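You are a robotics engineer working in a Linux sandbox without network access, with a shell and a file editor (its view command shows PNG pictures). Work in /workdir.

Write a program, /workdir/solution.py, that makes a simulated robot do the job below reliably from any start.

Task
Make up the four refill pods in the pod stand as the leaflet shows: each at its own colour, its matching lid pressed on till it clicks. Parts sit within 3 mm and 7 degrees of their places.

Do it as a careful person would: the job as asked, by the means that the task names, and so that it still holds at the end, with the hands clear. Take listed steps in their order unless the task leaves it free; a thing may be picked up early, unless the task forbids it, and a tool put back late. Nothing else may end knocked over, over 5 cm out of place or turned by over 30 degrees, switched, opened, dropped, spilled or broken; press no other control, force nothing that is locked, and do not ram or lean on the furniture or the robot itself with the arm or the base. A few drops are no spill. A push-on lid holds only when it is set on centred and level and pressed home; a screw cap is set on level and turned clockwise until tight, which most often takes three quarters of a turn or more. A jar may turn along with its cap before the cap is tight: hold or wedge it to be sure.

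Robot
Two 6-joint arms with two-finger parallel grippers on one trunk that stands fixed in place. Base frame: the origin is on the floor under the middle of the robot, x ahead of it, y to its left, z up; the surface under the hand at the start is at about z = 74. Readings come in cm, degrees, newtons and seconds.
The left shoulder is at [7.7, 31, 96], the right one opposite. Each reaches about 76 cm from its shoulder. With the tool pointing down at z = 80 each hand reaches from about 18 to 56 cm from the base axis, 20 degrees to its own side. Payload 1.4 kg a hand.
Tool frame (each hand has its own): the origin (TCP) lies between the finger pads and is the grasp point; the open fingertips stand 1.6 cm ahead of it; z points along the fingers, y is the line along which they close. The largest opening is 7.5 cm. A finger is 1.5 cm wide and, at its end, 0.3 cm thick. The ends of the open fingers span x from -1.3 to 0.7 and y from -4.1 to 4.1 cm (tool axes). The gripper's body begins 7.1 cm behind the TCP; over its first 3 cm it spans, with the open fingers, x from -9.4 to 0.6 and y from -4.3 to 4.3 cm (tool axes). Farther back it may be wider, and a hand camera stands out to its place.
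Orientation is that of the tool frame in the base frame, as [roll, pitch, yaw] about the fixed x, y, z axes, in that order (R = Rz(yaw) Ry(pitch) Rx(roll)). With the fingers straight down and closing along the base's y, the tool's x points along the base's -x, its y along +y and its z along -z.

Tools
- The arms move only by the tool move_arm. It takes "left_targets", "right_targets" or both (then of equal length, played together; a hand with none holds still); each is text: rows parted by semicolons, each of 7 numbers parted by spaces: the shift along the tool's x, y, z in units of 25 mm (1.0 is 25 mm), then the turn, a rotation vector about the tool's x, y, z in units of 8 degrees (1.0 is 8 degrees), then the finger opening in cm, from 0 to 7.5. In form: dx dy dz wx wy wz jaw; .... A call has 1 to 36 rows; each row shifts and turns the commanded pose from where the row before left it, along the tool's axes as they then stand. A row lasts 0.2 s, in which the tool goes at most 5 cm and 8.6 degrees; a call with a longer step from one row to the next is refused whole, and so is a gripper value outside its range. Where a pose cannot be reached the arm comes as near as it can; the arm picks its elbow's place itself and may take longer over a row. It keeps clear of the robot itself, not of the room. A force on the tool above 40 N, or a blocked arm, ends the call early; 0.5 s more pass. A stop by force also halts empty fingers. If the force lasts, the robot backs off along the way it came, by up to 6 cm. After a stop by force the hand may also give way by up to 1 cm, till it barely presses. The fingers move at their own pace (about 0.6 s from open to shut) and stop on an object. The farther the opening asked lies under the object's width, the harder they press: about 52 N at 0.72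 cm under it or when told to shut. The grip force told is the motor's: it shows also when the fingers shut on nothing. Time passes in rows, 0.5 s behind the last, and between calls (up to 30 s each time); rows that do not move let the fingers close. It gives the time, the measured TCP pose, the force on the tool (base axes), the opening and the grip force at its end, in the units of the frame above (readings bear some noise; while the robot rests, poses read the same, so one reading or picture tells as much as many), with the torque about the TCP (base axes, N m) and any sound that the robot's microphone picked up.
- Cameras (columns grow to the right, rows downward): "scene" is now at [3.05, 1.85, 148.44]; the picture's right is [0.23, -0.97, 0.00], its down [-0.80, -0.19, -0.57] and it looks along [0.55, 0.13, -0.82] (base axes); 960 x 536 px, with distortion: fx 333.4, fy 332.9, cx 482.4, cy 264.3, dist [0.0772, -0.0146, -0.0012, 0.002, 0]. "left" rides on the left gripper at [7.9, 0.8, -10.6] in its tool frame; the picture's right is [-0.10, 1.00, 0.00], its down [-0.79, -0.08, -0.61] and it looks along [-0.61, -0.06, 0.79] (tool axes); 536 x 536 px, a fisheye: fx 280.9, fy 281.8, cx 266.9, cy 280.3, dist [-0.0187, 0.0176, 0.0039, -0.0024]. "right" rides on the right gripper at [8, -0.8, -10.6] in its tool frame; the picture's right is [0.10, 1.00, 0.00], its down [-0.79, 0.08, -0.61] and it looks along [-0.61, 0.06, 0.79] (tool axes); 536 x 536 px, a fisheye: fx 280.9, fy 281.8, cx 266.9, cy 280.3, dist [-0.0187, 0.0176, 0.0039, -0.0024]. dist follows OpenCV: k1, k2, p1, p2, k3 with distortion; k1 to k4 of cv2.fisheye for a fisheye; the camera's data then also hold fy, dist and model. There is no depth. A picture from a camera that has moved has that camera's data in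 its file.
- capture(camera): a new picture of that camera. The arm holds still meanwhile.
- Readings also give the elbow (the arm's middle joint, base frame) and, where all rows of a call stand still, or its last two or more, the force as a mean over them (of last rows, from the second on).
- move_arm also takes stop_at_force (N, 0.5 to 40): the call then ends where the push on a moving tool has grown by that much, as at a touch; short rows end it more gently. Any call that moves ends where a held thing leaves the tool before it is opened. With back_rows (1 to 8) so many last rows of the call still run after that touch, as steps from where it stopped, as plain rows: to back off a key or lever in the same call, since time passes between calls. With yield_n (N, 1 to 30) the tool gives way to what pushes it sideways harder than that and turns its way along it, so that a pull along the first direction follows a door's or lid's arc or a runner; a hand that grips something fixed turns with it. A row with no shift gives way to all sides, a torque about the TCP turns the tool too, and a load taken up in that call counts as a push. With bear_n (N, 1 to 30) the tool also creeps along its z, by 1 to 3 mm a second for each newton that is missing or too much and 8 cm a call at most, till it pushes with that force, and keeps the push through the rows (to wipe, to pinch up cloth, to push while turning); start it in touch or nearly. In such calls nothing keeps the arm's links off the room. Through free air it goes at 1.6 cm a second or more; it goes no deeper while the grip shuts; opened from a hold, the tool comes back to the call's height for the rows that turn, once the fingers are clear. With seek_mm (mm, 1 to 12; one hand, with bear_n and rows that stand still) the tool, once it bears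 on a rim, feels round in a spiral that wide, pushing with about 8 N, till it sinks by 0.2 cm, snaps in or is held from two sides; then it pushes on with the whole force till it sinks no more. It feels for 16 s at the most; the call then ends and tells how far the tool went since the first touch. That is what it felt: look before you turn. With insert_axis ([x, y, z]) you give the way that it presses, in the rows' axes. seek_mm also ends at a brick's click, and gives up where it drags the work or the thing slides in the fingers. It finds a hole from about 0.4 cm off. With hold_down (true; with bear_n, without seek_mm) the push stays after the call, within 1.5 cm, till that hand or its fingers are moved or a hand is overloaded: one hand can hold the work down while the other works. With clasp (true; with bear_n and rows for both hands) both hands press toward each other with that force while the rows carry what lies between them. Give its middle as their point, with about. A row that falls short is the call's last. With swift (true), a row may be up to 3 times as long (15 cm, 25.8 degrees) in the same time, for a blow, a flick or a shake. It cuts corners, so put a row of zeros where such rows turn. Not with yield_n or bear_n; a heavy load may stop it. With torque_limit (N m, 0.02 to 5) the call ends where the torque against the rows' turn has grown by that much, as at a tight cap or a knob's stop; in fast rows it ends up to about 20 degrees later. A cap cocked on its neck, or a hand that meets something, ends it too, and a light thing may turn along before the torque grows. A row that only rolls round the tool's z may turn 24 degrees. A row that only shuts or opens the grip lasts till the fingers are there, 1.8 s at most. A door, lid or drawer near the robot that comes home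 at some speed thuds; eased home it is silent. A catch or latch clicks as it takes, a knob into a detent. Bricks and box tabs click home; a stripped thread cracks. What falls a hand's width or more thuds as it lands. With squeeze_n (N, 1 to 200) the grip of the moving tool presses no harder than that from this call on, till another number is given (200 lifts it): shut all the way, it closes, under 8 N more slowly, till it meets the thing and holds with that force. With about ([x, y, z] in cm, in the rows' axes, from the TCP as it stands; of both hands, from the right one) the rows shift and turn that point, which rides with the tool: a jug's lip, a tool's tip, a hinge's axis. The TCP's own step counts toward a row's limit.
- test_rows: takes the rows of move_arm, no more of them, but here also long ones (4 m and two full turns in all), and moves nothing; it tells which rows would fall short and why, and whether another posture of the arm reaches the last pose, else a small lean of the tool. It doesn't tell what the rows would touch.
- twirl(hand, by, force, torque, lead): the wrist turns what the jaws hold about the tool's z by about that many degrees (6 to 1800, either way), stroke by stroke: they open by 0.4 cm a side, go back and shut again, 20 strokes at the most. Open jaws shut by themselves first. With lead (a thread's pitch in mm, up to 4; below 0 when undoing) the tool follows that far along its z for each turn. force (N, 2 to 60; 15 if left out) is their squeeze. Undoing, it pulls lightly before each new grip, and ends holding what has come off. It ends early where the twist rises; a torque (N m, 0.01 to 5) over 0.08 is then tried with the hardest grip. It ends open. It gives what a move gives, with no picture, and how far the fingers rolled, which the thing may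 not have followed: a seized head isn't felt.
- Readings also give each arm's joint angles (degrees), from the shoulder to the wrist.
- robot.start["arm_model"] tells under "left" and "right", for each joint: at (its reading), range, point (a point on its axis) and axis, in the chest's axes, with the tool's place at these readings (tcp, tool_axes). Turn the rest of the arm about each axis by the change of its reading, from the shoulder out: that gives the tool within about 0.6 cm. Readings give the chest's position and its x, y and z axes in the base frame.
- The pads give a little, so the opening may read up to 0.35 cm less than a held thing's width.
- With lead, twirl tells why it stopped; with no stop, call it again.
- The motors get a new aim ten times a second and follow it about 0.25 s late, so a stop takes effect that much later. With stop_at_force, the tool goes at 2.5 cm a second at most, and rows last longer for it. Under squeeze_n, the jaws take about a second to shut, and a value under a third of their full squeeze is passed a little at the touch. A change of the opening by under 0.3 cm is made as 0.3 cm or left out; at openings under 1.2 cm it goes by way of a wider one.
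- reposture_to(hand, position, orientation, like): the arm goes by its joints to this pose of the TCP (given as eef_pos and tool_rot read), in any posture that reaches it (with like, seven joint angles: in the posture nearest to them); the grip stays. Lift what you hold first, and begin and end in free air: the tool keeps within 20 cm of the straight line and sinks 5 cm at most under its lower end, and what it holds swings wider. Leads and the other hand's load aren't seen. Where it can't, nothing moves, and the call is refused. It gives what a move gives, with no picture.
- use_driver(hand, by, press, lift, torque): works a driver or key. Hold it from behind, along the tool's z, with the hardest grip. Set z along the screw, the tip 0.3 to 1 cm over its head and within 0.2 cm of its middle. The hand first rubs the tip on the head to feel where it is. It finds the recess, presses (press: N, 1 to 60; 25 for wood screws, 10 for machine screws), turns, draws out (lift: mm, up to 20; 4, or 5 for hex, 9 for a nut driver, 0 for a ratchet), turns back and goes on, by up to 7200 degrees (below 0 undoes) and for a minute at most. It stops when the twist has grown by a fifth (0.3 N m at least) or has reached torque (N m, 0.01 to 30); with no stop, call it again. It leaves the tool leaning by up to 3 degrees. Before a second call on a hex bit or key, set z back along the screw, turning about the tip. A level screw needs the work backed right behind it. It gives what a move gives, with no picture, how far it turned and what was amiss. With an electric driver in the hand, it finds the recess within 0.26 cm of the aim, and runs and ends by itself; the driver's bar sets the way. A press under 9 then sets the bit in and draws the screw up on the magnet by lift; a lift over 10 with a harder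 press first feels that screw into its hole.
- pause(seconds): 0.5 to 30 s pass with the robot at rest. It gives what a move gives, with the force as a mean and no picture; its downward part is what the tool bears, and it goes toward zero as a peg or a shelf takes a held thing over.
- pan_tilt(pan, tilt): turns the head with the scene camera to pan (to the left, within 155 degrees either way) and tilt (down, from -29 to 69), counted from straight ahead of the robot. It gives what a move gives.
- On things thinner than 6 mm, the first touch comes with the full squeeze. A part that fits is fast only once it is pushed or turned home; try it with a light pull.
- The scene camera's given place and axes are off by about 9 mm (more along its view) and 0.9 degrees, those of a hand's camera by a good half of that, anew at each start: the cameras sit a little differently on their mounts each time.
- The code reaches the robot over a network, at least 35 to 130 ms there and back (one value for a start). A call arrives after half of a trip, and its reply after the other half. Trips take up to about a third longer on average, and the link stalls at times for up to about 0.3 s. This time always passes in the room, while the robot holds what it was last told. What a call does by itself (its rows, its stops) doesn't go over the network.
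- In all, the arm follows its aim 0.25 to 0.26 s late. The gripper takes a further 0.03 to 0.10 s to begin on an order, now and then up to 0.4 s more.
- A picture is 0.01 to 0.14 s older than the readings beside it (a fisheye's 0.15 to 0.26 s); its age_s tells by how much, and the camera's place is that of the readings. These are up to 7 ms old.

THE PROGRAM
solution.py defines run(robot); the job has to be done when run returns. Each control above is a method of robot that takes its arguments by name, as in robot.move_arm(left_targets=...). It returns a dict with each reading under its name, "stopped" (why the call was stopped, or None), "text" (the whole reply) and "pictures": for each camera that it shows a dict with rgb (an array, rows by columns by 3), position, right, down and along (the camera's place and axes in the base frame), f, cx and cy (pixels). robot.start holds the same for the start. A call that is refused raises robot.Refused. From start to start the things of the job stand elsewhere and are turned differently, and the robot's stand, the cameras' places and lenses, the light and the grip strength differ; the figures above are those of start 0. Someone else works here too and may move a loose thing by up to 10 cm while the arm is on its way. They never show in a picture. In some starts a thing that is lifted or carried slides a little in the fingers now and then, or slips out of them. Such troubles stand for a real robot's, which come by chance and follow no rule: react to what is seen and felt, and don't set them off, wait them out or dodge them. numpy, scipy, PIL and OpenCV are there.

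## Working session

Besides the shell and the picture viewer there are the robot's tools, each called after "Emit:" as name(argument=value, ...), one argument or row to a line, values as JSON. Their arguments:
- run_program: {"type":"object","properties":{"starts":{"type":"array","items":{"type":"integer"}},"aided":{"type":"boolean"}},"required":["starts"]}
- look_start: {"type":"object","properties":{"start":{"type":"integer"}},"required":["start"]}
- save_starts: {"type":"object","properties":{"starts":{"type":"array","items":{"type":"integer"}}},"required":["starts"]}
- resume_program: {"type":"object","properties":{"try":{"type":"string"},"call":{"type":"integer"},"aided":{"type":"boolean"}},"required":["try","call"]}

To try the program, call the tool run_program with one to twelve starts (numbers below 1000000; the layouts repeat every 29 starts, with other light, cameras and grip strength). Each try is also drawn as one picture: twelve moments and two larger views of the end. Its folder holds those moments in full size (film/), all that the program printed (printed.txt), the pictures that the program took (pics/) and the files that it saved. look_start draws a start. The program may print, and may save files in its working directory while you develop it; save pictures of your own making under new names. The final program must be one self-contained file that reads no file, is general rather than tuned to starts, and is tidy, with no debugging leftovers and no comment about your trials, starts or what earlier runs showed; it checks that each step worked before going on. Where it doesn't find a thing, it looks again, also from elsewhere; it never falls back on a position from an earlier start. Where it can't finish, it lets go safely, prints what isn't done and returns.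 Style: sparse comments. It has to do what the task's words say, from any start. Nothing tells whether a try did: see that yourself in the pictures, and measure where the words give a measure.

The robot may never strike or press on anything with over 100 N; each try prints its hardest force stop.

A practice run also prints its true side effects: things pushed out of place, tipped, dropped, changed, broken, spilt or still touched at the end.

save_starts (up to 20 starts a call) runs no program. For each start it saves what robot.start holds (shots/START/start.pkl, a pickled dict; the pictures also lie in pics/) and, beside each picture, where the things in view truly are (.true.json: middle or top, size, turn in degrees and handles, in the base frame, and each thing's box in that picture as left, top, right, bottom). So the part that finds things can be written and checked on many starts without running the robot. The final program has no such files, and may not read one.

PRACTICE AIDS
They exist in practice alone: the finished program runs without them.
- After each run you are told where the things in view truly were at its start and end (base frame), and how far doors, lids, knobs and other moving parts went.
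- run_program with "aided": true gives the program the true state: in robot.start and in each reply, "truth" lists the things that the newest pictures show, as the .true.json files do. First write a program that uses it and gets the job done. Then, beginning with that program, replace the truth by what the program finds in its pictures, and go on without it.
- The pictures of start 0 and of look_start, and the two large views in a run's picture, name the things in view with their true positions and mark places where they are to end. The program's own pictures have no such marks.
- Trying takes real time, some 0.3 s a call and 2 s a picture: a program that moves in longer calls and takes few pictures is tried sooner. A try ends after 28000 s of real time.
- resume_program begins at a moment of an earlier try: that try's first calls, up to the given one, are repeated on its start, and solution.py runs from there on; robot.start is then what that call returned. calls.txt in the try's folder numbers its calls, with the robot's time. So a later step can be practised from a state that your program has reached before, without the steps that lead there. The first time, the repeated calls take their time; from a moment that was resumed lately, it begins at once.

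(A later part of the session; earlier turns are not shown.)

View /workdir/runs/002_start1/pics/000_scene.png

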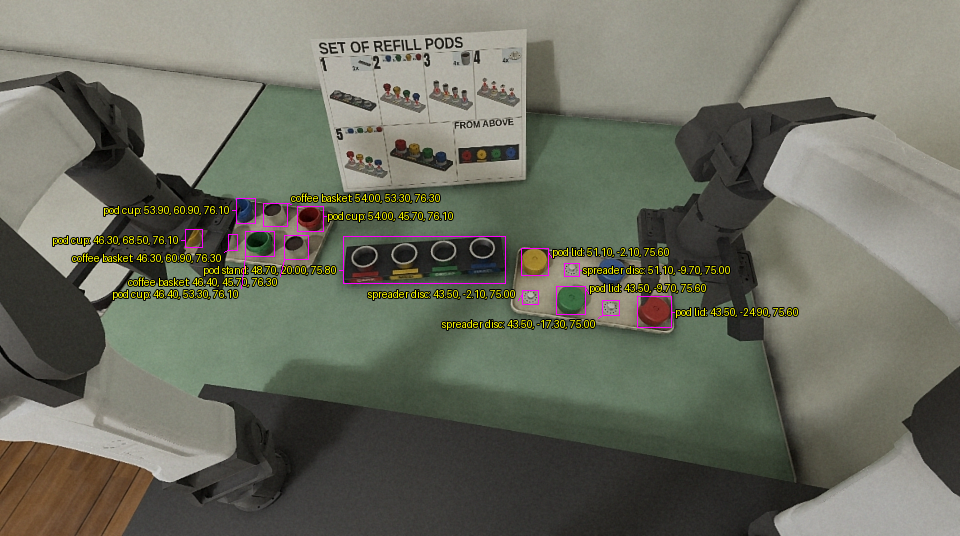

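```bash
cd /workdir; mkdir -p tmp; cat > tmp/mont.py <<'E'
import cv2, numpy as np, json, pickle
for g in range(3):
    ims=[]
    for s in range(g*10,min(29,g*10+10)):
        im=cv2.imread(f'shots/{s}/pics/000_scene.png')
        im=im[50:400,180:780].copy()
        cv2.putText(im,str(s),(5,25),0,0.9,(0,0,255),2)
        ims.append(im)
    while len(ims)<12: ims.append(np.zeros_like(ims[0]))
    cv2.imwrite(f'tmp/m{g}.png',np.vstack([np.hstack(ims[i*3:i*3+3]) for i in range(4)]))
im=cv2.imread('shots/1/pics/000_scene.png')
cv2.imwrite('tmp/leaf.png',cv2.resize(im[20:300,300:540],None,fx=5,fy=5,interpolation=cv2.INTER_CUBIC))
for s in range(29):
    th={}
    for c in ['scene','left','right']:
        for t in json.load(open(f'shots/{s}/pics/000_{c}.true.json'))['things']:
            th[(t['name'],tuple(t['centre']))]=t
    st=pickle.load(open(f'shots/{s}/start.pkl','rb'))
    print(s, st['left_eef_pos'],st['right_eef_pos'],st['head pan, tilt'],st['chest position'])
    for n in sorted(set(k[0] for k in th)):
        print('   ',n,[(t['centre'][0],t['centre'][1],t['yaw']) for k,t in th.items() if k[0]==n], set((tuple(t['size']),tuple(t['foot_top_z'])) for k,t in th.items() if k[0]==n))
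E
python3 tmp/mont.py
```

```text
0 [27.15, 44.84, 96.43] [33.94, -20.26, 96.52] [13.6, 55.6] [-0.01, 0.02, 95.99]
    coffee basket [(46.9, 56.2, 162.0), (49.9, 42.5, 8.0), (54.4, 66.1, 8.0), (56.4, 51.0, 8.0)] {((3.7, 3.7, 3.8), (74.4, 78.2))}
    pod cup [(57.4, 43.5, 8.0), (46.8, 65.1, 8.0), (48.9, 50.0, 8.0), (55.4, 58.6, 8.0)] {((5.1, 5.1, 3.5), (74.4, 77.9))}
    pod lid [(48.5, -24.9, 0.0), (56.1, -2.1, 0.0), (48.5, -9.7, 0.0)] {((5.1, 5.1, 2.4), (74.4, 76.7))}
    pod stand [(48.1, 19.7, 172.0)] {((32.0, 8.0, 3.6), (74.0, 77.6))}
    spreader disc [(47.3, -2.0, -21.0), (48.5, -17.3, 0.0), (56.1, -9.7, 0.0), (56.1, -24.9, 0.0)] {((3.1, 3.1, 1.2), (74.4, 75.6))}
1 [27.28, 44.84, 96.48] [33.85, -20.35, 96.54] [9.1, 57.6] [-0.0, -0.01, 96.0]
    coffee basket [(46.3, 60.9, 0.0), (46.4, 45.7, 0.0), (53.9, 68.5, 0.0), (54.0, 53.3, 0.0)] {((3.7, 3.7, 3.8), (74.4, 78.2))}
    pod cup [(54.0, 45.7, 0.0), (46.3, 68.5, 0.0), (46.4, 53.3, 0.0), (53.9, 60.9, 0.0)] {((5.1, 5.1, 3.5), (74.4, 77.9))}
    pod lid [(43.5, -24.9, 0.0), (51.1, -2.1, 0.0), (43.5, -9.7, 0.0)] {((5.1, 5.1, 2.4), (74.4, 76.7))}
    pod stand [(48.7, 20.0, -76.0)] {((32.0, 8.0, 3.6), (74.0, 77.6))}
    spreader disc [(43.5, -2.1, 0.0), (43.5, -17.3, 0.0), (51.1, -9.7, 0.0), (51.1, -24.9, 0.0)] {((3.1, 3.1, 1.2), (74.4, 75.6))}
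2 [28.56, 42.61, 96.33] [28.86, -16.86, 100.31] [7.8, 58.8] [0.01, -0.0, 95.99]
    coffee basket [(42.9, 55.2, -14.0), (43.8, 40.3, -2.0), (52.2, 62.8, -2.0), (51.7, 47.6, -2.0)] {((3.7, 3.7, 3.8), (74.4, 78.2))}
    pod cup [(51.4, 40.0, -2.0), (44.6, 63.0, -2.0), (44.1, 47.9, -2.0), (51.9, 55.2, -2.0)] {((5.1, 5.1, 3.5), (74.4, 77.9))}
    pod lid [(44.2, -29.8, 3.0), (50.6, -6.6, 3.0), (43.4, -14.6, 3.0)] {((5.1, 5.1, 2.4), (74.4, 76.7))}
    pod stand [(42.2, 15.7, 98.0)] {((32.0, 8.0, 3.6), (74.0, 77.6))}
    spreader disc [(44.2, -6.8, 174.0), (43.8, -22.2, 3.0), (51.0, -14.2, 3.0), (51.8, -29.4, 3.0)] {((3.1, 3.1, 1.2), (74.4, 75.6))}
3 [28.37, 42.61, 96.43] [33.83, -20.31, 96.54] [-7.6, 60.5] [-0.01, -0.02, 96.0]
    coffee basket [(49.2, 54.6, 12.0), (52.4, 39.7, 12.0), (55.1, 63.6, 12.0), (58.2, 48.8, 12.0)] {((3.7, 3.7, 3.8), (74.4, 78.2))}
    pod cup [(59.8, 41.3, 12.0), (47.6, 62.0, 12.0), (50.8, 47.2, 12.0), (56.6, 56.2, 12.0)] {((5.1, 5.1, 3.5), (74.4, 77.9))}
    pod lid [(48.5, -29.9, 0.0), (56.1, -7.1, 0.0), (48.5, -14.7, 0.0)] {((5.1, 5.1, 2.4), (74.4, 76.7))}
    pod stand [(47.6, 14.9, -99.0)] {((32.0, 8.0, 3.6), (74.0, 77.6))}
    spreader disc [(48.5, -7.1, 0.0), (48.5, -22.3, 0.0), (57.3, -14.9, -132.0), (56.1, -29.9, 0.0)] {((3.1, 3.1, 1.2), (74.4, 75.6))}
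4 [29.91, 40.0, 99.95] [28.76, -27.05, 102.61] [5.8, 60.7] [0.01, 0.0, 95.98]
    coffee basket [(45.8, 48.3, -79.0), (45.2, 31.5, -2.0), (53.5, 54.1, -2.0), (53.0, 38.9, -2.0)] {((3.7, 3.7, 3.8), (74.4, 78.2))}
    pod cup [(52.8, 31.3, -2.0), (45.9, 54.3, -2.0), (45.4, 39.1, -2.0), (53.2, 46.5, -2.0)] {((5.1, 5.1, 3.5), (74.4, 77.9))}
    pod lid [(43.5, -34.9, 0.0), (51.1, -12.1, 0.0), (43.5, -19.7, 0.0)] {((5.1, 5.1, 2.4), (74.4, 76.7))}
    pod stand [(43.4, 10.1, -154.0)] {((32.0, 8.0, 3.6), (74.0, 77.6))}
    spreader disc [(43.5, -12.1, 0.0), (43.5, -27.3, 0.0), (51.1, -19.7, 0.0), (51.1, -34.9, 0.0)] {((3.1, 3.1, 1.2), (74.4, 75.6))}
5 [28.4, 42.6, 96.43] [29.47, -15.55, 99.31] [15.8, 58.7] [-0.01, 0.01, 96.0]
    coffee basket [(42.3, 52.4, 1.0), (42.5, 37.2, 1.0), (49.8, 60.1, 1.0), (50.0, 44.9, 1.0)] {((3.7, 3.7, 3.8), (74.4, 78.2))}
    pod cup [(50.1, 37.3, 1.0), (42.2, 60.0, 1.0), (42.4, 44.8, 1.0), (49.9, 52.5, 1.0)] {((5.1, 5.1, 3.5), (74.4, 77.9))}
    pod lid [(43.5, -29.9, 0.0), (51.1, -7.1, 0.0), (43.5, -14.7, 0.0)] {((5.1, 5.1, 2.4), (74.4, 76.7))}
    pod stand [(45.4, 17.4, 137.0)] {((32.0, 8.0, 3.6), (74.0, 77.6))}
    spreader disc [(43.5, -7.1, 0.0), (43.5, -22.3, 0.0), (51.1, -14.7, 0.0), (51.1, -29.9, 0.0)] {((3.1, 3.1, 1.2), (74.4, 75.6))}
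6 [27.17, 45.17, 96.52] [31.08, -12.22, 96.54] [11.5, 60.5] [-0.01, -0.0, 96.0]
    coffee basket [(43.2, 59.3, 2.0), (43.8, 44.1, 2.0), (50.5, 67.2, 2.0), (50.4, 50.9, -80.0)] {((3.7, 3.7, 3.8), (74.4, 78.2))}
    pod cup [(51.4, 44.5, 2.0), (42.9, 66.9, 2.0), (43.5, 51.7, 2.0), (50.8, 59.6, 2.0)] {((5.1, 5.1, 3.5), (74.4, 77.9))}
    pod lid [(43.8, -26.2, 1.0), (50.9, -3.3, 1.0), (43.4, -11.0, 1.0)] {((5.1, 5.1, 2.4), (74.4, 76.7))}
    pod stand [(41.6, 22.3, 11.0)] {((32.0, 8.0, 3.6), (74.0, 77.6))}
    spreader disc [(43.6, 3.1, 152.0), (43.6, -18.6, 1.0), (51.0, -10.9, 1.0), (51.4, -26.1, 1.0)] {((3.1, 3.1, 1.2), (74.0, 75.2)), ((3.1, 3.1, 1.2), (74.4, 75.6))}
7 [30.39, 38.08, 96.56] [36.72, -29.46, 96.55] [-2.8, 60.2] [-0.01, 0.0, 95.99]
    coffee basket [(49.9, 45.2, 1.0), (47.1, 31.0, -9.0), (58.0, 52.4, -9.0), (55.8, 37.4, -9.0)] {((3.7, 3.7, 3.8), (74.4, 78.2))}
    pod cup [(54.7, 29.8, -9.0), (50.5, 53.5, -9.0), (48.3, 38.5, -9.0), (56.9, 44.9, -9.0)] {((5.1, 5.1, 3.5), (74.4, 77.9))}
    pod lid [(48.5, -39.9, 0.0), (56.1, -17.1, 0.0), (48.5, -24.7, 0.0)] {((5.1, 5.1, 2.4), (74.4, 76.7))}
    pod stand [(46.5, 3.4, 24.0)] {((32.0, 8.0, 3.6), (74.0, 77.6))}
    spreader disc [(49.1, -17.9, -6.0), (48.5, -32.3, 0.0), (56.1, -24.7, 0.0), (56.1, -39.9, 0.0)] {((3.1, 3.1, 1.2), (74.4, 75.6))}
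8 [29.42, 40.49, 96.12] [33.21, -26.92, 103.02] [1.5, 58.9] [-0.02, 0.01, 95.99]
    coffee basket [(46.8, 47.3, 6.0), (48.4, 32.2, 6.0), (53.5, 55.7, 6.0), (53.5, 40.0, -1.0)] {((3.7, 3.7, 3.8), (74.4, 78.2))}
    pod cup [(55.9, 33.0, 6.0), (46.0, 54.9, 6.0), (47.6, 39.8, 6.0), (54.3, 48.1, 6.0)] {((5.1, 5.1, 3.5), (74.4, 77.9))}
    pod lid [(48.5, -34.9, 0.0), (56.1, -12.1, 0.0), (48.5, -19.7, 0.0)] {((5.1, 5.1, 2.4), (74.4, 76.7))}
    pod stand [(48.8, 9.9, 53.0)] {((32.0, 8.0, 3.6), (74.0, 77.6))}
    spreader disc [(48.5, -12.1, 0.0), (48.5, -27.3, 0.0), (56.1, -19.7, 0.0), (56.1, -34.9, 0.0)] {((3.1, 3.1, 1.2), (74.4, 75.6))}
9 [28.81, 42.35, 96.4] [34.88, -25.62, 96.53] [7.3, 61.3] [-0.0, 0.0, 95.98]
    coffee basket [(46.3, 55.4, 1.0), (46.6, 40.2, 1.0), (53.8, 63.2, 1.0), (53.6, 49.1, 84.0)] {((3.7, 3.7, 3.8), (74.4, 78.2))}
    pod cup [(54.2, 40.4, 1.0), (46.2, 63.0, 1.0), (46.4, 47.8, 1.0), (53.9, 55.6, 1.0)] {((5.1, 5.1, 3.5), (74.4, 77.9))}
    pod lid [(43.9, -30.1, -5.0), (53.5, -8.1, -5.0), (45.7, -13.2, 83.0)] {((5.1, 5.1, 2.4), (74.4, 76.7))}
    pod stand [(41.9, 13.8, -19.0)] {((32.0, 8.0, 3.6), (74.0, 77.6))}
    spreader disc [(45.9, -7.4, -5.0), (44.5, -22.6, -5.0), (52.8, -15.7, -5.0), (51.4, -30.8, -5.0)] {((3.1, 3.1, 1.2), (74.4, 75.6))}
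10 [29.49, 40.14, 96.25] [31.26, -24.02, 96.53] [5.8, 58.1] [-0.0, 0.0, 95.99]
    coffee basket [(46.5, 47.7, 120.0), (45.6, 31.7, 1.0), (52.6, 54.7, 1.0), (53.0, 39.5, 1.0)] {((3.7, 3.7, 3.8), (74.4, 78.2))}
    pod cup [(53.2, 31.9, 1.0), (45.0, 54.5, 1.0), (45.4, 39.3, 1.0), (52.8, 47.1, 1.0)] {((5.1, 5.1, 3.5), (74.4, 77.9))}
    pod lid [(43.5, -34.9, 0.0), (51.1, -12.1, 0.0), (43.5, -19.7, 0.0)] {((5.1, 5.1, 2.4), (74.4, 76.7))}
    pod stand [(48.8, 9.7, -44.0)] {((32.0, 8.0, 3.6), (74.0, 77.6))}
    spreader disc [(43.5, -12.1, 0.0), (43.5, -27.3, 0.0), (51.3, -17.9, 68.0), (51.1, -34.9, 0.0)] {((3.1, 3.1, 1.2), (74.4, 75.6))}
11 [27.18, 44.39, 96.5] [29.75, -15.09, 101.22] [9.4, 59.8] [-0.02, -0.01, 96.03]
    coffee basket [(46.9, 57.8, -2.0), (46.3, 42.6, -2.0), (54.8, 65.1, -2.0), (54.2, 49.9, -2.0)] {((3.7, 3.7, 3.8), (74.4, 78.2))}
    pod cup [(53.9, 42.3, -2.0), (47.2, 65.4, -2.0), (46.6, 50.2, -2.0), (54.5, 57.5, -2.0)] {((5.1, 5.1, 3.5), (74.4, 77.9))}
    pod lid [(43.5, -24.9, 0.0), (51.1, -2.1, 0.0), (43.5, -9.7, 0.0)] {((5.1, 5.1, 2.4), (74.4, 76.7))}
    pod stand [(43.0, 20.0, 170.0)] {((32.0, 8.0, 3.6), (74.0, 77.6))}
    spreader disc [(41.7, -2.4, -175.0), (43.5, -17.3, 0.0), (49.8, -10.7, 59.0), (51.1, -24.9, 0.0)] {((3.1, 3.1, 1.2), (74.4, 75.6))}
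12 [28.7, 42.28, 100.85] [31.25, -24.12, 99.54] [-2.6, 50.7] [-0.0, 0.01, 96.01]
    coffee basket [(43.1, 51.2, 5.0), (44.6, 36.1, 5.0), (49.9, 59.5, 5.0), (51.4, 44.4, 5.0)] {((3.7, 3.7, 3.8), (74.4, 78.2))}
    pod cup [(52.1, 36.8, 5.0), (42.4, 58.8, 5.0), (43.8, 43.6, 5.0), (50.7, 51.9, 5.0)] {((5.1, 5.1, 3.5), (74.4, 77.9))}
    pod lid [(43.5, -29.9, 0.0), (50.7, -8.5, -107.0), (43.5, -14.7, 0.0)] {((5.1, 5.1, 2.4), (74.4, 76.7))}
    pod stand [(47.9, 13.8, -56.0)] {((32.0, 8.0, 3.6), (74.0, 77.6))}
    spreader disc [(43.5, -7.1, 0.0), (43.5, -22.3, 0.0), (51.1, -14.7, 0.0), (51.1, -29.9, 0.0)] {((3.1, 3.1, 1.2), (74.4, 75.6))}
13 [27.97, 43.14, 96.18] [28.52, -17.37, 100.74] [-2.0, 53.0] [0.01, 0.01, 95.99]
    coffee basket [(45.9, 54.4, 1.0), (46.2, 39.2, 1.0), (53.4, 62.2, 1.0), (53.7, 47.0, 1.0)] {((3.7, 3.7, 3.8), (74.4, 78.2))}
    pod cup [(53.8, 39.4, 1.0), (45.8, 62.0, 1.0), (46.1, 46.8, 1.0), (53.5, 54.6, 1.0)] {((5.1, 5.1, 3.5), (74.4, 77.9))}
    pod lid [(43.5, -29.9, 0.0), (51.1, -7.1, 0.0), (43.5, -14.7, 0.0)] {((5.1, 5.1, 2.4), (74.4, 76.7))}
    pod stand [(45.4, 21.4, -12.0)] {((32.0, 8.0, 3.6), (74.0, 77.6))}
    spreader disc [(43.5, -7.1, 0.0), (43.5, -22.3, 0.0), (49.1, -14.1, -91.0), (51.1, -29.9, 0.0)] {((3.1, 3.1, 1.2), (74.4, 75.6))}
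14 [27.27, 44.82, 96.43] [30.98, -12.41, 96.55] [13.9, 59.5] [0.01, 0.0, 96.01]
    coffee basket [(44.0, 58.8, -5.0), (42.6, 43.6, -5.0), (52.3, 65.6, -5.0), (52.1, 51.0, 20.0)] {((3.7, 3.7, 3.8), (74.4, 78.2))}
    pod cup [(50.2, 42.9, -5.0), (44.7, 66.3, -5.0), (43.3, 51.2, -5.0), (51.6, 58.1, -5.0)] {((5.1, 5.1, 3.5), (74.4, 77.9))}
    pod lid [(43.5, -24.9, 0.0), (52.0, -3.0, 106.0), (43.5, -9.7, 0.0)] {((5.1, 5.1, 2.4), (74.4, 76.7))}
    pod stand [(48.5, 19.3, 61.0)] {((32.0, 8.0, 3.6), (74.0, 77.6))}
    spreader disc [(43.5, -2.1, 0.0), (43.5, -17.3, 0.0), (51.1, -9.7, 0.0), (51.1, -24.9, 0.0)] {((3.1, 3.1, 1.2), (74.4, 75.6))}
15 [27.48, 44.65, 96.47] [30.14, -14.27, 96.54] [10.1, 59.7] [-0.01, 0.01, 96.0]
    coffee basket [(46.0, 56.6, 5.0), (47.2, 41.5, 5.0), (53.0, 64.8, 5.0), (54.2, 49.7, 5.0)] {((3.7, 3.7, 3.8), (74.4, 78.2))}
    pod cup [(54.8, 42.1, 5.0), (45.4, 64.2, 5.0), (46.6, 49.1, 5.0), (52.1, 58.0, -168.0)] {((5.1, 5.1, 3.5), (74.4, 77.9))}
    pod lid [(43.5, -24.9, 0.0), (51.1, -2.1, 0.0), (43.5, -9.7, 0.0)] {((5.1, 5.1, 2.4), (74.4, 76.7))}
    pod stand [(45.8, 19.0, -41.0)] {((32.0, 8.0, 3.6), (74.0, 77.6))}
    spreader disc [(43.6, -3.9, -167.0), (43.5, -17.3, 0.0), (51.1, -9.7, 0.0), (51.1, -24.9, 0.0)] {((3.1, 3.1, 1.2), (74.4, 75.6))}
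16 [28.28, 42.59, 96.14] [34.14, -19.9, 96.42] [7.9, 55.8] [0.0, -0.0, 95.99]
    coffee basket [(52.3, 55.0, -3.0), (51.5, 39.9, -3.0), (60.3, 62.2, -3.0), (59.5, 47.0, -3.0)] {((3.7, 3.7, 3.8), (74.4, 78.2))}
    pod cup [(59.1, 39.4, -3.0), (52.8, 62.6, -3.0), (51.9, 47.4, -3.0), (59.9, 54.6, -3.0)] {((5.1, 5.1, 3.5), (74.4, 77.9))}
    pod lid [(48.5, -29.9, 0.0), (56.1, -7.1, 0.0), (48.5, -14.7, 0.0)] {((5.1, 5.1, 2.4), (74.4, 76.7))}
    pod stand [(49.2, 15.5, -88.0)] {((32.0, 8.0, 3.6), (74.0, 77.6))}
    spreader disc [(48.5, -7.1, 0.0), (48.5, -22.3, 0.0), (55.0, -15.8, -89.0), (56.1, -29.9, 0.0)] {((3.1, 3.1, 1.2), (74.4, 75.6))}
17 [28.26, 43.11, 98.79] [30.11, -14.38, 101.58] [11.2, 59.2] [-0.0, 0.0, 96.0]
    coffee basket [(46.2, 52.8, 20.0), (46.5, 39.6, 8.0), (50.9, 63.2, 8.0), (53.0, 48.1, 8.0)] {((3.7, 3.7, 3.8), (74.4, 78.2))}
    pod cup [(54.0, 40.6, 8.0), (43.4, 62.1, 8.0), (44.2, 45.9, 89.0), (51.9, 55.7, 8.0)] {((5.1, 5.1, 3.5), (74.4, 77.9))}
    pod lid [(43.5, -29.9, 0.0), (51.1, -7.1, 0.0), (43.5, -14.7, 0.0)] {((5.1, 5.1, 2.4), (74.4, 76.7))}
    pod stand [(45.6, 17.2, 146.0)] {((32.0, 8.0, 3.6), (74.0, 77.6))}
    spreader disc [(39.2, -0.1, 48.0), (43.5, -22.3, 0.0), (51.1, -14.7, 0.0), (51.1, -29.9, 0.0)] {((3.1, 3.1, 1.2), (74.0, 75.2)), ((3.1, 3.1, 1.2), (74.4, 75.6))}
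18 [28.37, 42.46, 96.32] [28.74, -16.95, 102.45] [7.2, 60.0] [-0.0, 0.0, 96.01]
    coffee basket [(47.2, 54.0, 3.0), (48.0, 38.9, 3.0), (54.4, 62.0, 3.0), (55.2, 46.8, 3.0)] {((3.7, 3.7, 3.8), (74.4, 78.2))}
    pod cup [(55.6, 39.2, 3.0), (46.8, 61.6, 3.0), (47.6, 46.4, 3.0), (54.8, 54.4, 3.0)] {((5.1, 5.1, 3.5), (74.4, 77.9))}
    pod lid [(46.5, -30.2, -1.0), (54.7, -7.6, -1.0), (47.6, -16.3, 173.0)] {((5.1, 5.1, 2.4), (74.4, 76.7))}
    pod stand [(43.6, 17.1, 168.0)] {((32.0, 8.0, 3.6), (74.0, 77.6))}
    spreader disc [(48.6, -8.2, -44.0), (46.7, -22.6, -1.0), (54.5, -15.2, -1.0), (54.1, -30.3, -1.0)] {((3.1, 3.1, 1.2), (74.4, 75.6))}
19 [28.01, 43.18, 99.66] [34.62, -19.05, 96.53] [21.5, 52.8] [-0.01, 0.01, 96.01]
    coffee basket [(43.6, 56.9, -12.0), (40.4, 42.1, -12.0), (52.6, 62.8, -12.0), (50.2, 48.8, 78.0)] {((3.7, 3.7, 3.8), (74.4, 78.2))}
    pod cup [(47.8, 40.5, -12.0), (45.2, 64.4, -12.0), (42.0, 49.5, -12.0), (51.0, 55.3, -12.0)] {((5.1, 5.1, 3.5), (74.4, 77.9))}
    pod lid [(43.5, -29.9, 0.0), (51.1, -7.1, 0.0), (43.5, -14.7, 0.0)] {((5.1, 5.1, 2.4), (74.4, 76.7))}
    pod stand [(44.7, 21.5, -10.0)] {((32.0, 8.0, 3.6), (74.0, 77.6))}
    spreader disc [(43.5, -7.1, 0.0), (43.5, -22.3, 0.0), (50.3, -13.9, 59.0), (51.1, -29.9, 0.0)] {((3.1, 3.1, 1.2), (74.4, 75.6))}
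20 [30.62, 37.51, 96.46] [32.0, -28.55, 103.02] [1.5, 59.7] [0.0, -0.01, 95.99]
    coffee basket [(44.3, 44.0, -9.0), (41.8, 29.0, -9.0), (53.1, 50.3, -9.0), (52.2, 35.0, -165.0)] {((3.7, 3.7, 3.8), (74.4, 78.2))}
    pod cup [(49.3, 27.8, -9.0), (45.6, 51.5, -9.0), (43.1, 36.5, -9.0), (51.8, 42.8, -9.0)] {((5.1, 5.1, 3.5), (74.4, 77.9))}
    pod lid [(44.3, -40.2, 3.0), (50.6, -17.1, 3.0), (43.4, -25.1, 3.0)] {((5.1, 5.1, 2.4), (74.4, 76.7))}
    pod stand [(40.5, 5.5, -92.0)] {((32.0, 8.0, 3.6), (74.0, 77.6))}
    spreader disc [(45.0, -17.0, -2.0), (43.9, -32.7, 3.0), (51.0, -24.6, 3.0), (51.9, -39.8, 3.0)] {((3.1, 3.1, 1.2), (74.4, 75.6))}
21 [28.6, 42.18, 99.95] [34.79, -18.63, 96.54] [5.0, 60.9] [0.0, -0.0, 96.01]
    coffee basket [(45.9, 55.8, -179.0), (47.5, 41.1, 1.0), (54.6, 64.1, 1.0), (54.9, 48.9, 1.0)] {((3.7, 3.7, 3.8), (74.4, 78.2))}
    pod cup [(55.1, 41.3, 1.0), (47.0, 63.9, 1.0), (47.3, 48.7, 1.0), (54.7, 56.5, 1.0)] {((5.1, 5.1, 3.5), (74.4, 77.9))}
    pod lid [(43.5, -29.9, 0.0), (51.1, -7.1, 0.0), (43.5, -14.7, 0.0)] {((5.1, 5.1, 2.4), (74.4, 76.7))}
    pod stand [(43.2, 14.6, 128.0)] {((32.0, 8.0, 3.6), (74.0, 77.6))}
    spreader disc [(43.5, -7.1, 0.0), (43.5, -22.3, 0.0), (51.1, -14.7, 0.0), (51.1, -29.9, 0.0)] {((3.1, 3.1, 1.2), (74.4, 75.6))}
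22 [29.6, 39.92, 96.15] [28.52, -27.28, 96.53] [3.7, 59.5] [0.01, -0.01, 95.99]
    coffee basket [(45.7, 49.5, 129.0), (43.5, 34.6, -2.0), (51.9, 57.1, -2.0), (51.4, 41.9, -2.0)] {((3.7, 3.7, 3.8), (74.4, 78.2))}
    pod cup [(51.1, 34.3, -2.0), (44.3, 57.4, -2.0), (43.8, 42.2, -2.0), (53.1, 51.1, 79.0)] {((5.1, 5.1, 3.5), (74.4, 77.9))}
    pod lid [(43.5, -34.9, 0.0), (51.1, -12.1, 0.0), (43.5, -19.7, 0.0)] {((5.1, 5.1, 2.4), (74.4, 76.7))}
    pod stand [(46.6, 9.9, -157.0)] {((32.0, 8.0, 3.6), (74.0, 77.6))}
    spreader disc [(43.5, -12.1, 0.0), (43.5, -27.3, 0.0), (52.0, -20.8, 122.0), (51.1, -34.9, 0.0)] {((3.1, 3.1, 1.2), (74.4, 75.6))}
23 [28.3, 42.75, 96.49] [33.81, -20.44, 98.92] [4.3, 60.0] [0.01, -0.0, 95.99]
    coffee basket [(44.1, 53.3, -172.0), (44.8, 39.2, -2.0), (53.3, 61.7, -2.0), (52.7, 46.5, -2.0)] {((3.7, 3.7, 3.8), (74.4, 78.2))}
    pod cup [(52.4, 38.9, -2.0), (45.7, 62.0, -2.0), (45.1, 46.8, -2.0), (53.0, 54.1, -2.0)] {((5.1, 5.1, 3.5), (74.4, 77.9))}
    pod lid [(43.5, -29.9, 0.0), (51.1, -7.1, 0.0), (43.5, -14.7, 0.0)] {((5.1, 5.1, 2.4), (74.4, 76.7))}
    pod stand [(45.9, 18.7, -143.0)] {((32.0, 8.0, 3.6), (74.0, 77.6))}
    spreader disc [(45.5, -6.3, 7.0), (43.5, -22.3, 0.0), (49.9, -16.4, 28.0), (51.1, -29.9, 0.0)] {((3.1, 3.1, 1.2), (74.4, 75.6))}
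24 [28.59, 42.8, 96.57] [28.12, -18.02, 100.59] [16.5, 60.6] [0.0, -0.0, 96.01]
    coffee basket [(45.5, 54.9, -7.0), (43.7, 39.8, -7.0), (53.9, 61.6, -7.0), (52.1, 46.5, -7.0)] {((3.7, 3.7, 3.8), (74.4, 78.2))}
    pod cup [(51.2, 38.9, -7.0), (46.3, 62.5, -7.0), (44.1, 48.3, -110.0), (53.0, 54.0, -7.0)] {((5.1, 5.1, 3.5), (74.4, 77.9))}
    pod lid [(43.5, -29.9, 0.0), (51.1, -7.1, 0.0), (43.5, -14.7, 0.0)] {((5.1, 5.1, 2.4), (74.4, 76.7))}
    pod stand [(41.5, 18.0, 8.0)] {((32.0, 8.0, 3.6), (74.0, 77.6))}
    spreader disc [(43.5, -7.1, 0.0), (43.5, -22.3, 0.0), (51.1, -14.7, 0.0), (51.1, -29.9, 0.0)] {((3.1, 3.1, 1.2), (74.4, 75.6))}
25 [28.09, 42.84, 99.73] [34.89, -22.97, 96.56] [19.1, 63.7] [0.01, -0.0, 96.0]
    coffee basket [(41.0, 55.2, 14.0), (44.7, 40.4, 14.0), (46.5, 64.4, 14.0), (50.2, 49.6, 14.0)] {((3.7, 3.7, 3.8), (74.4, 78.2))}
    pod cup [(52.1, 42.3, 14.0), (39.2, 62.5, 14.0), (42.9, 47.8, 14.0), (48.4, 57.0, 14.0)] {((5.1, 5.1, 3.5), (74.4, 77.9))}
    pod lid [(43.5, -29.9, 0.0), (51.1, -7.1, 0.0), (43.5, -14.7, 0.0)] {((5.1, 5.1, 2.4), (74.4, 76.7))}
    pod stand [(45.6, 19.1, -173.0)] {((32.0, 8.0, 3.6), (74.0, 77.6))}
    spreader disc [(43.5, -7.1, 0.0), (43.5, -22.3, 0.0), (52.8, -13.5, -91.0), (51.1, -29.9, 0.0)] {((3.1, 3.1, 1.2), (74.4, 75.6))}
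26 [29.98, 39.28, 96.29] [30.87, -31.61, 99.38] [7.4, 61.6] [0.02, -0.0, 95.99]
    coffee basket [(45.6, 46.6, 2.0), (46.0, 31.4, 2.0), (52.9, 54.4, 2.0), (53.4, 39.2, 2.0)] {((3.7, 3.7, 3.8), (74.4, 78.2))}
    pod cup [(53.6, 31.6, 2.0), (45.3, 54.2, 2.0), (45.8, 39.0, 2.0), (53.2, 46.8, 2.0)] {((5.1, 5.1, 3.5), (74.4, 77.9))}
    pod lid [(43.5, -34.9, 0.0), (51.1, -12.1, 0.0), (43.5, -19.7, 0.0)] {((5.1, 5.1, 2.4), (74.4, 76.7))}
    pod stand [(40.6, 6.4, -1.0)] {((32.0, 8.0, 3.6), (74.0, 77.6))}
    spreader disc [(43.5, -12.1, 0.0), (43.5, -27.3, 0.0), (51.1, -19.7, 0.0), (51.1, -34.9, 0.0)] {((3.1, 3.1, 1.2), (74.4, 75.6))}
27 [30.83, 37.22, 96.26] [33.47, -34.69, 96.52] [2.1, 62.7] [0.01, 0.02, 96.01]
    coffee basket [(41.2, 42.1, -114.0), (45.5, 28.8, 15.0), (46.7, 52.8, 15.0), (52.2, 40.0, 178.0)] {((3.7, 3.7, 3.8), (74.4, 78.2))}
    pod cup [(52.8, 30.8, 15.0), (39.4, 50.7, 15.0), (43.5, 36.1, 15.0), (48.8, 45.5, 15.0)] {((5.1, 5.1, 3.5), (74.4, 77.9))}
    pod lid [(43.5, -39.9, 0.0), (51.1, -17.1, 0.0), (43.5, -24.7, 0.0)] {((5.1, 5.1, 2.4), (74.4, 76.7))}
    pod stand [(40.6, 3.9, -159.0)] {((32.0, 8.0, 3.6), (74.0, 77.6))}
    spreader disc [(41.7, -17.9, -135.0), (43.5, -32.3, 0.0), (51.1, -24.7, 0.0), (51.1, -39.9, 0.0)] {((3.1, 3.1, 1.2), (74.4, 75.6))}
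28 [27.26, 44.28, 99.82] [30.86, -12.76, 96.56] [7.9, 61.7] [0.01, 0.0, 96.02]
    coffee basket [(41.9, 56.6, 6.0), (43.4, 41.5, 6.0), (48.7, 65.0, 6.0), (50.2, 49.9, 6.0)] {((3.7, 3.7, 3.8), (74.4, 78.2))}
    pod cup [(51.0, 42.3, 6.0), (41.1, 64.2, 6.0), (42.7, 49.1, 6.0), (49.5, 57.4, 6.0)] {((5.1, 5.1, 3.5), (74.4, 77.9))}
    pod lid [(43.5, -24.9, 0.0), (51.8, -3.1, 171.0), (43.5, -9.7, 0.0)] {((5.1, 5.1, 2.4), (74.4, 76.7))}
    pod stand [(40.5, 18.7, 130.0)] {((32.0, 8.0, 3.6), (74.0, 77.6))}
    spreader disc [(43.5, -2.1, 0.0), (43.5, -17.3, 0.0), (52.8, -10.4, -49.0), (51.1, -24.9, 0.0)] {((3.1, 3.1, 1.2), (74.4, 75.6))}
```

View /workdir/tmp/leaf.png

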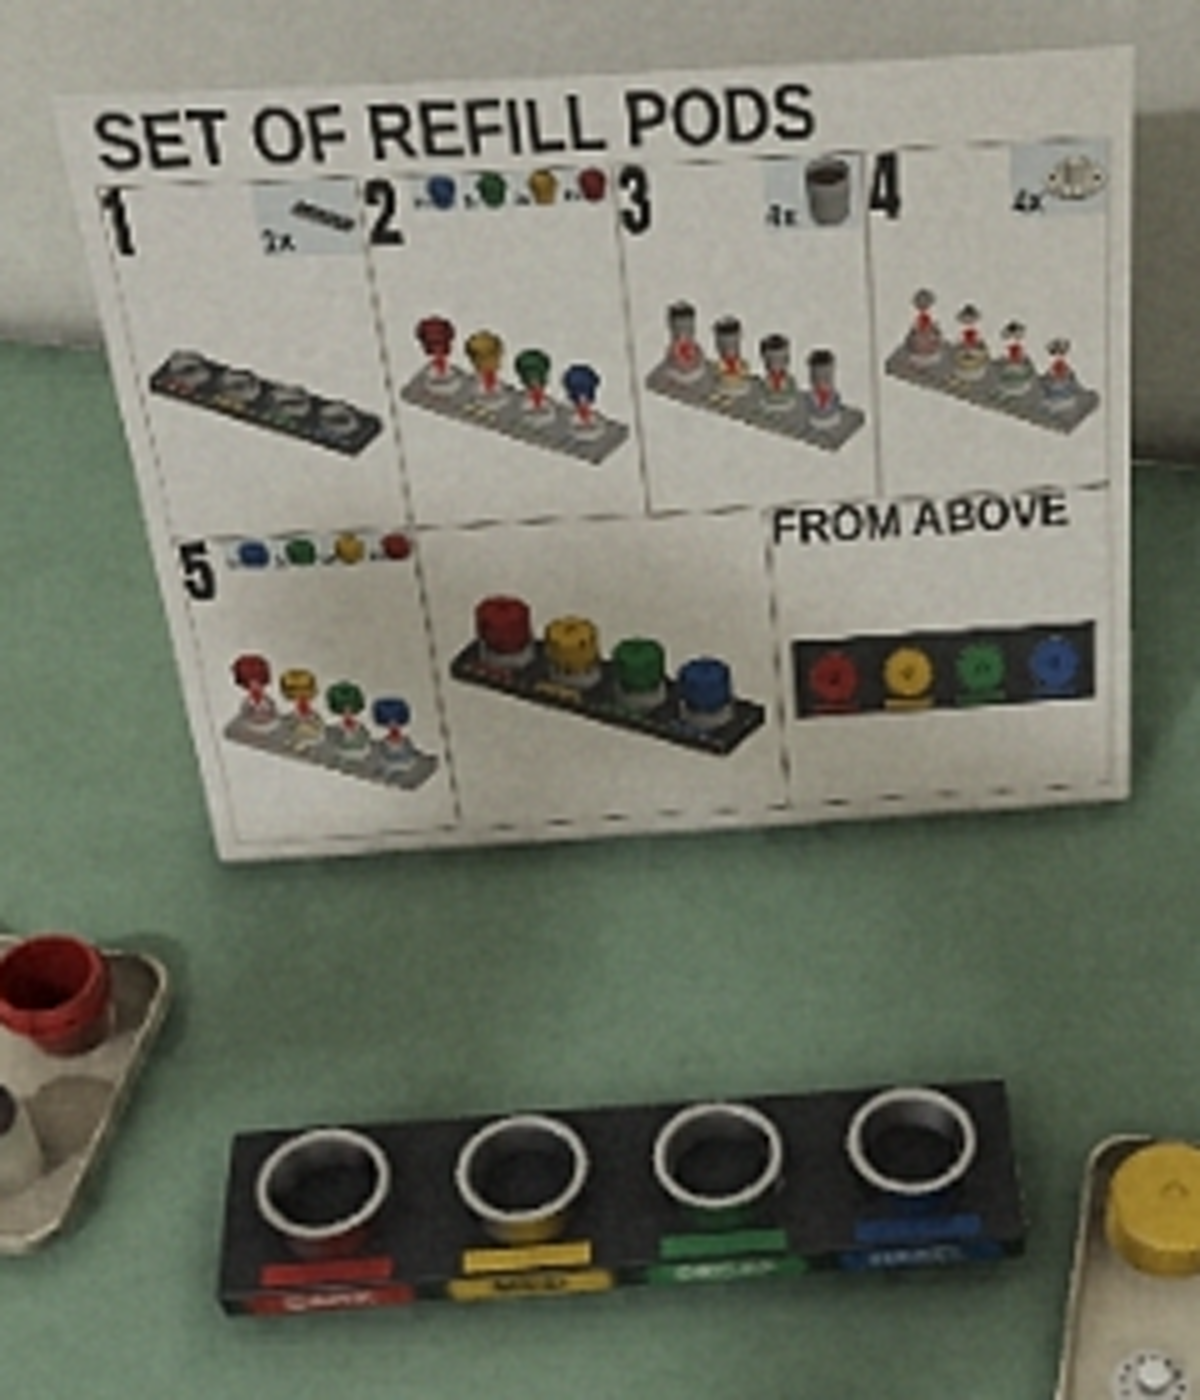

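View /workdir/tmp/m0.png

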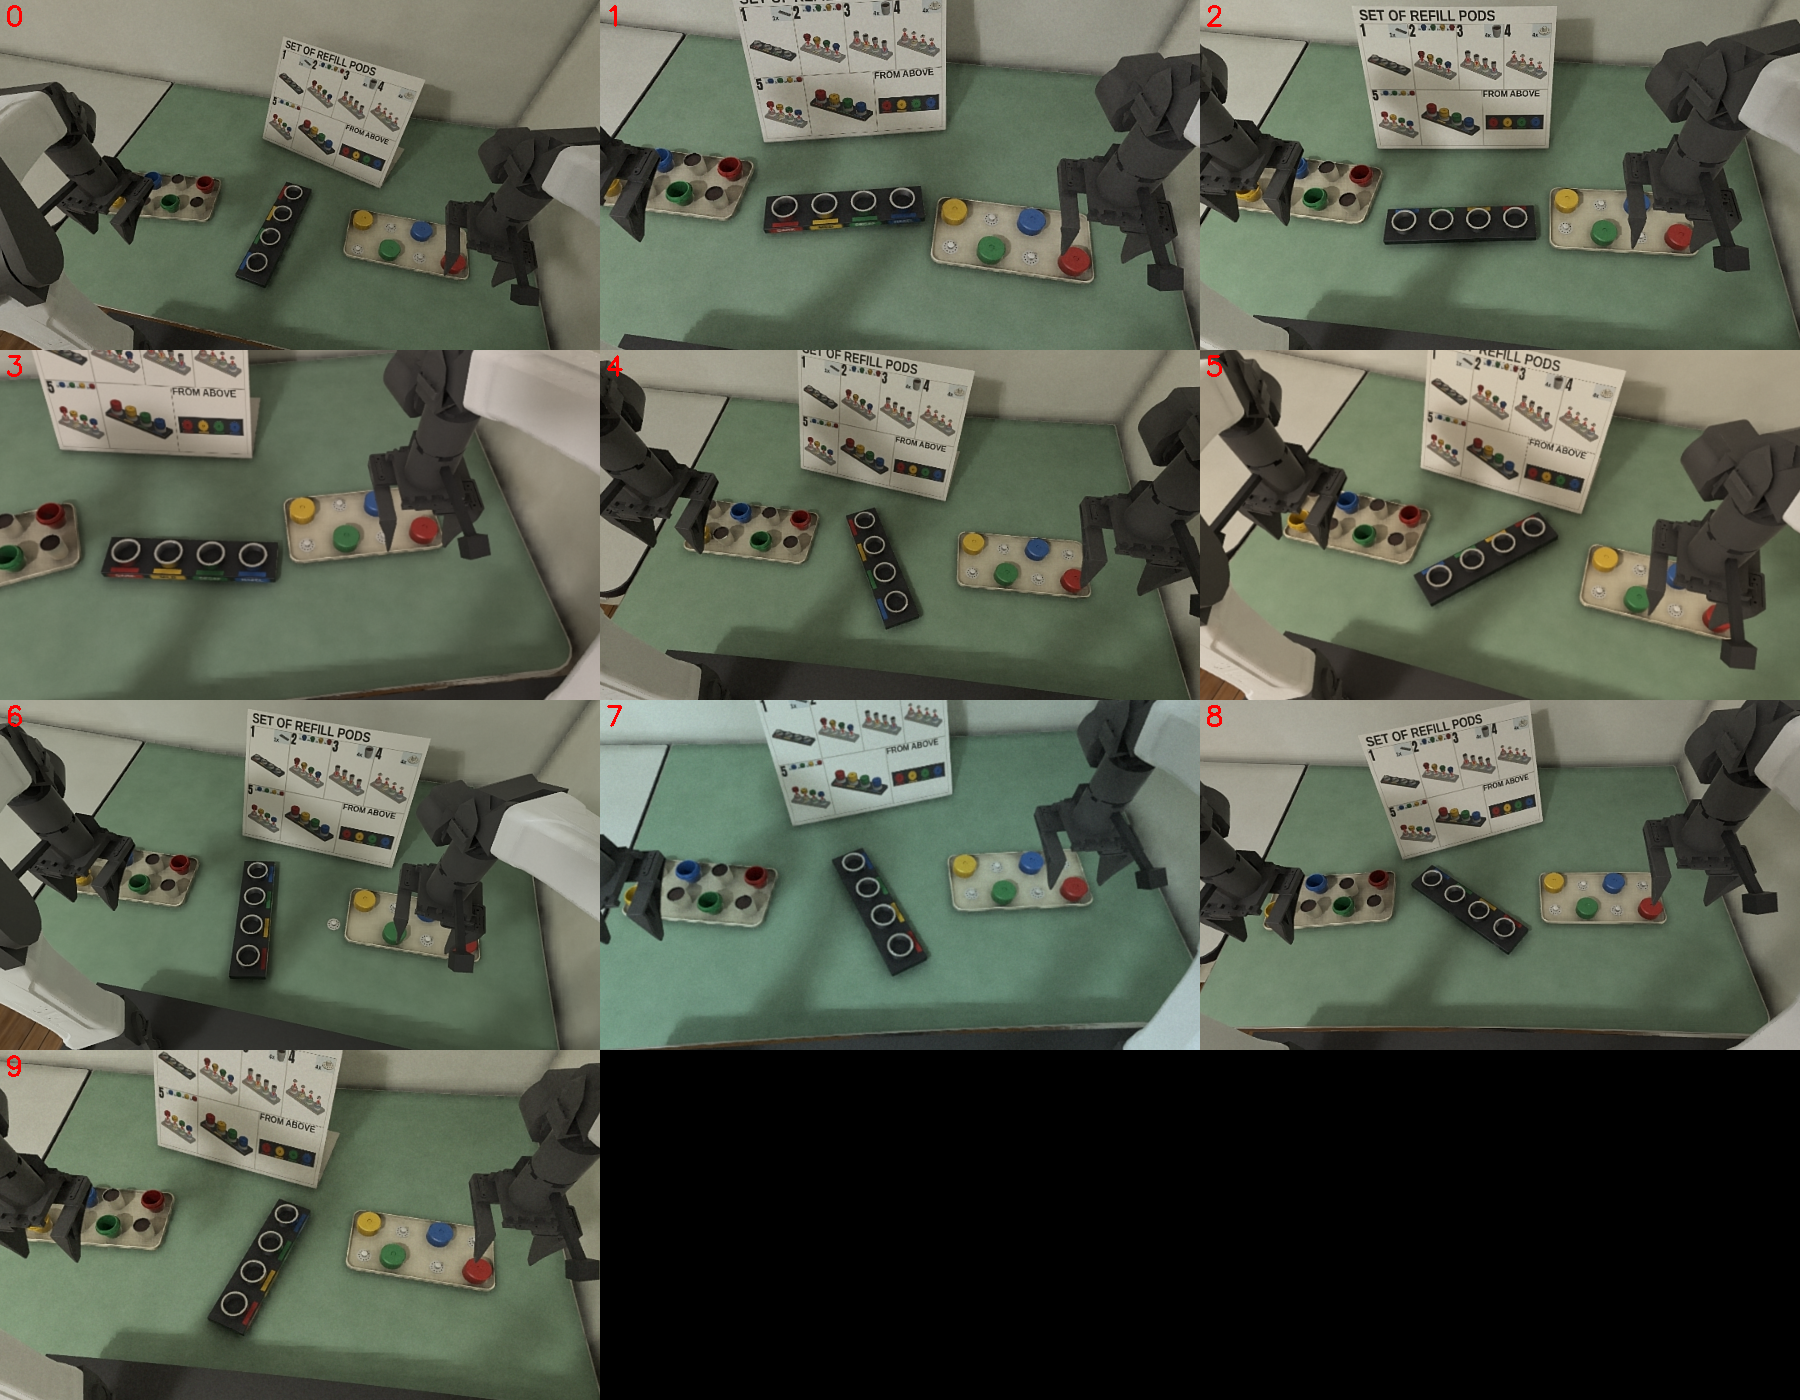

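```bash
cd /workdir; cat > solution.py <<'E'
import numpy as np, time
from scipy.spatial.transform import Rotation as Rot
def R_of(rpy): return Rot.from_euler('xyz',rpy,degrees=True).as_matrix()
def down(yaw): return R_of([180,0,180+yaw])
def rows_between(p,R,p1,R1,jaw,step=3.0,astep=7.0):
    rv=Rot.from_matrix(R.T@R1).as_rotvec()
    n=int(max(1,np.ceil(np.linalg.norm(p1-p)/step),np.ceil(np.degrees(np.linalg.norm(rv))/astep)))
    out=[];Rc=R.copy()
    for i in range(n):
        d=Rc.T@((p1-p)/n)/2.5; w=np.degrees(rv/n)/8
        out.append(' '.join(f'{v:.5f}' for v in [*d,*w,jaw])); Rc=Rc@Rot.from_rotvec(rv/n).as_matrix()
    return out
def run(robot):
    s=robot.start
    print(s['truth'])
    cmd={h:(np.array(s[h+'_eef_pos']),R_of(s[h+'_tool_rot'])) for h in('left','right')}
    def go(h,p,R,jaw=7.5,**k):
        p=np.array(p,float)
        r=robot.move_arm(**{h+'_targets':';'.join(rows_between(*cmd[h],p,R,jaw))},**k)
        cmd[h]=(p,R)
        e=Rot.from_matrix(R_of(r[h+'_tool_rot'])@R.T).as_rotvec(degrees=True)
        print(h,p,'->',np.round(np.array(r[h+'_eef_pos'])-p,2),e.round(1),r[h+'_wrist_force'],r['time'],r['stopped'],list(r['pictures']))
        return r
    r=go('left',[40,45,92],down(0))
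    print(r['text']); print(r.keys())
    r=go('left',[46.4,53.3,86],down(0)); r=robot.capture(camera='left'); print(r['text'],r.keys())
    r=go('left',[46.4,53.3,81],down(0)); robot.capture(camera='left')
    r=go('left',[46.4,53.3,81],down(0)); r=go('left',[46.4,53.3,81],down(0));r=go('left',[46.4,53.3,81],down(0))
    r=go('left',[46.4,45.7,81],down(0)); robot.capture(camera='left')
    r=go('left',[46.4,45.7,88],down(0))
    r=go('left',[47.7,23.8,88],down(0)); robot.capture(camera='left')
    r=go('left',[47.7,23.8,81],down(0)); robot.capture(camera='left')
    r=go('left',[47.7,23.8,92],down(0))
    r=go('left',[35,45,96],down(0))
    r=go('right',[43.5,-9.7,86],down(0)); robot.capture(camera='right')
    r=go('right',[43.5,-9.7,80],down(0)); robot.capture(camera='right')
    r=go('right',[43.5,-2.1,80],down(0)); robot.capture(camera='right')
    r=go('right',[43.5,-2.1,77.5],down(0),4); robot.capture(camera='right')
    r=go('right',[43.5,-2.1,90],down(0),0); robot.capture(camera='right')
    r=go('right',[47.7,23.8,88],down(45)); robot.capture(camera='right')
    r=go('right',[55,20,92],down(45)@Rot.from_euler('y',-40,degrees=True).as_matrix()); robot.capture(camera='right')
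    r=robot.capture(camera='scene')
    print(r['truth'])
E
```

```text
(no output)
```

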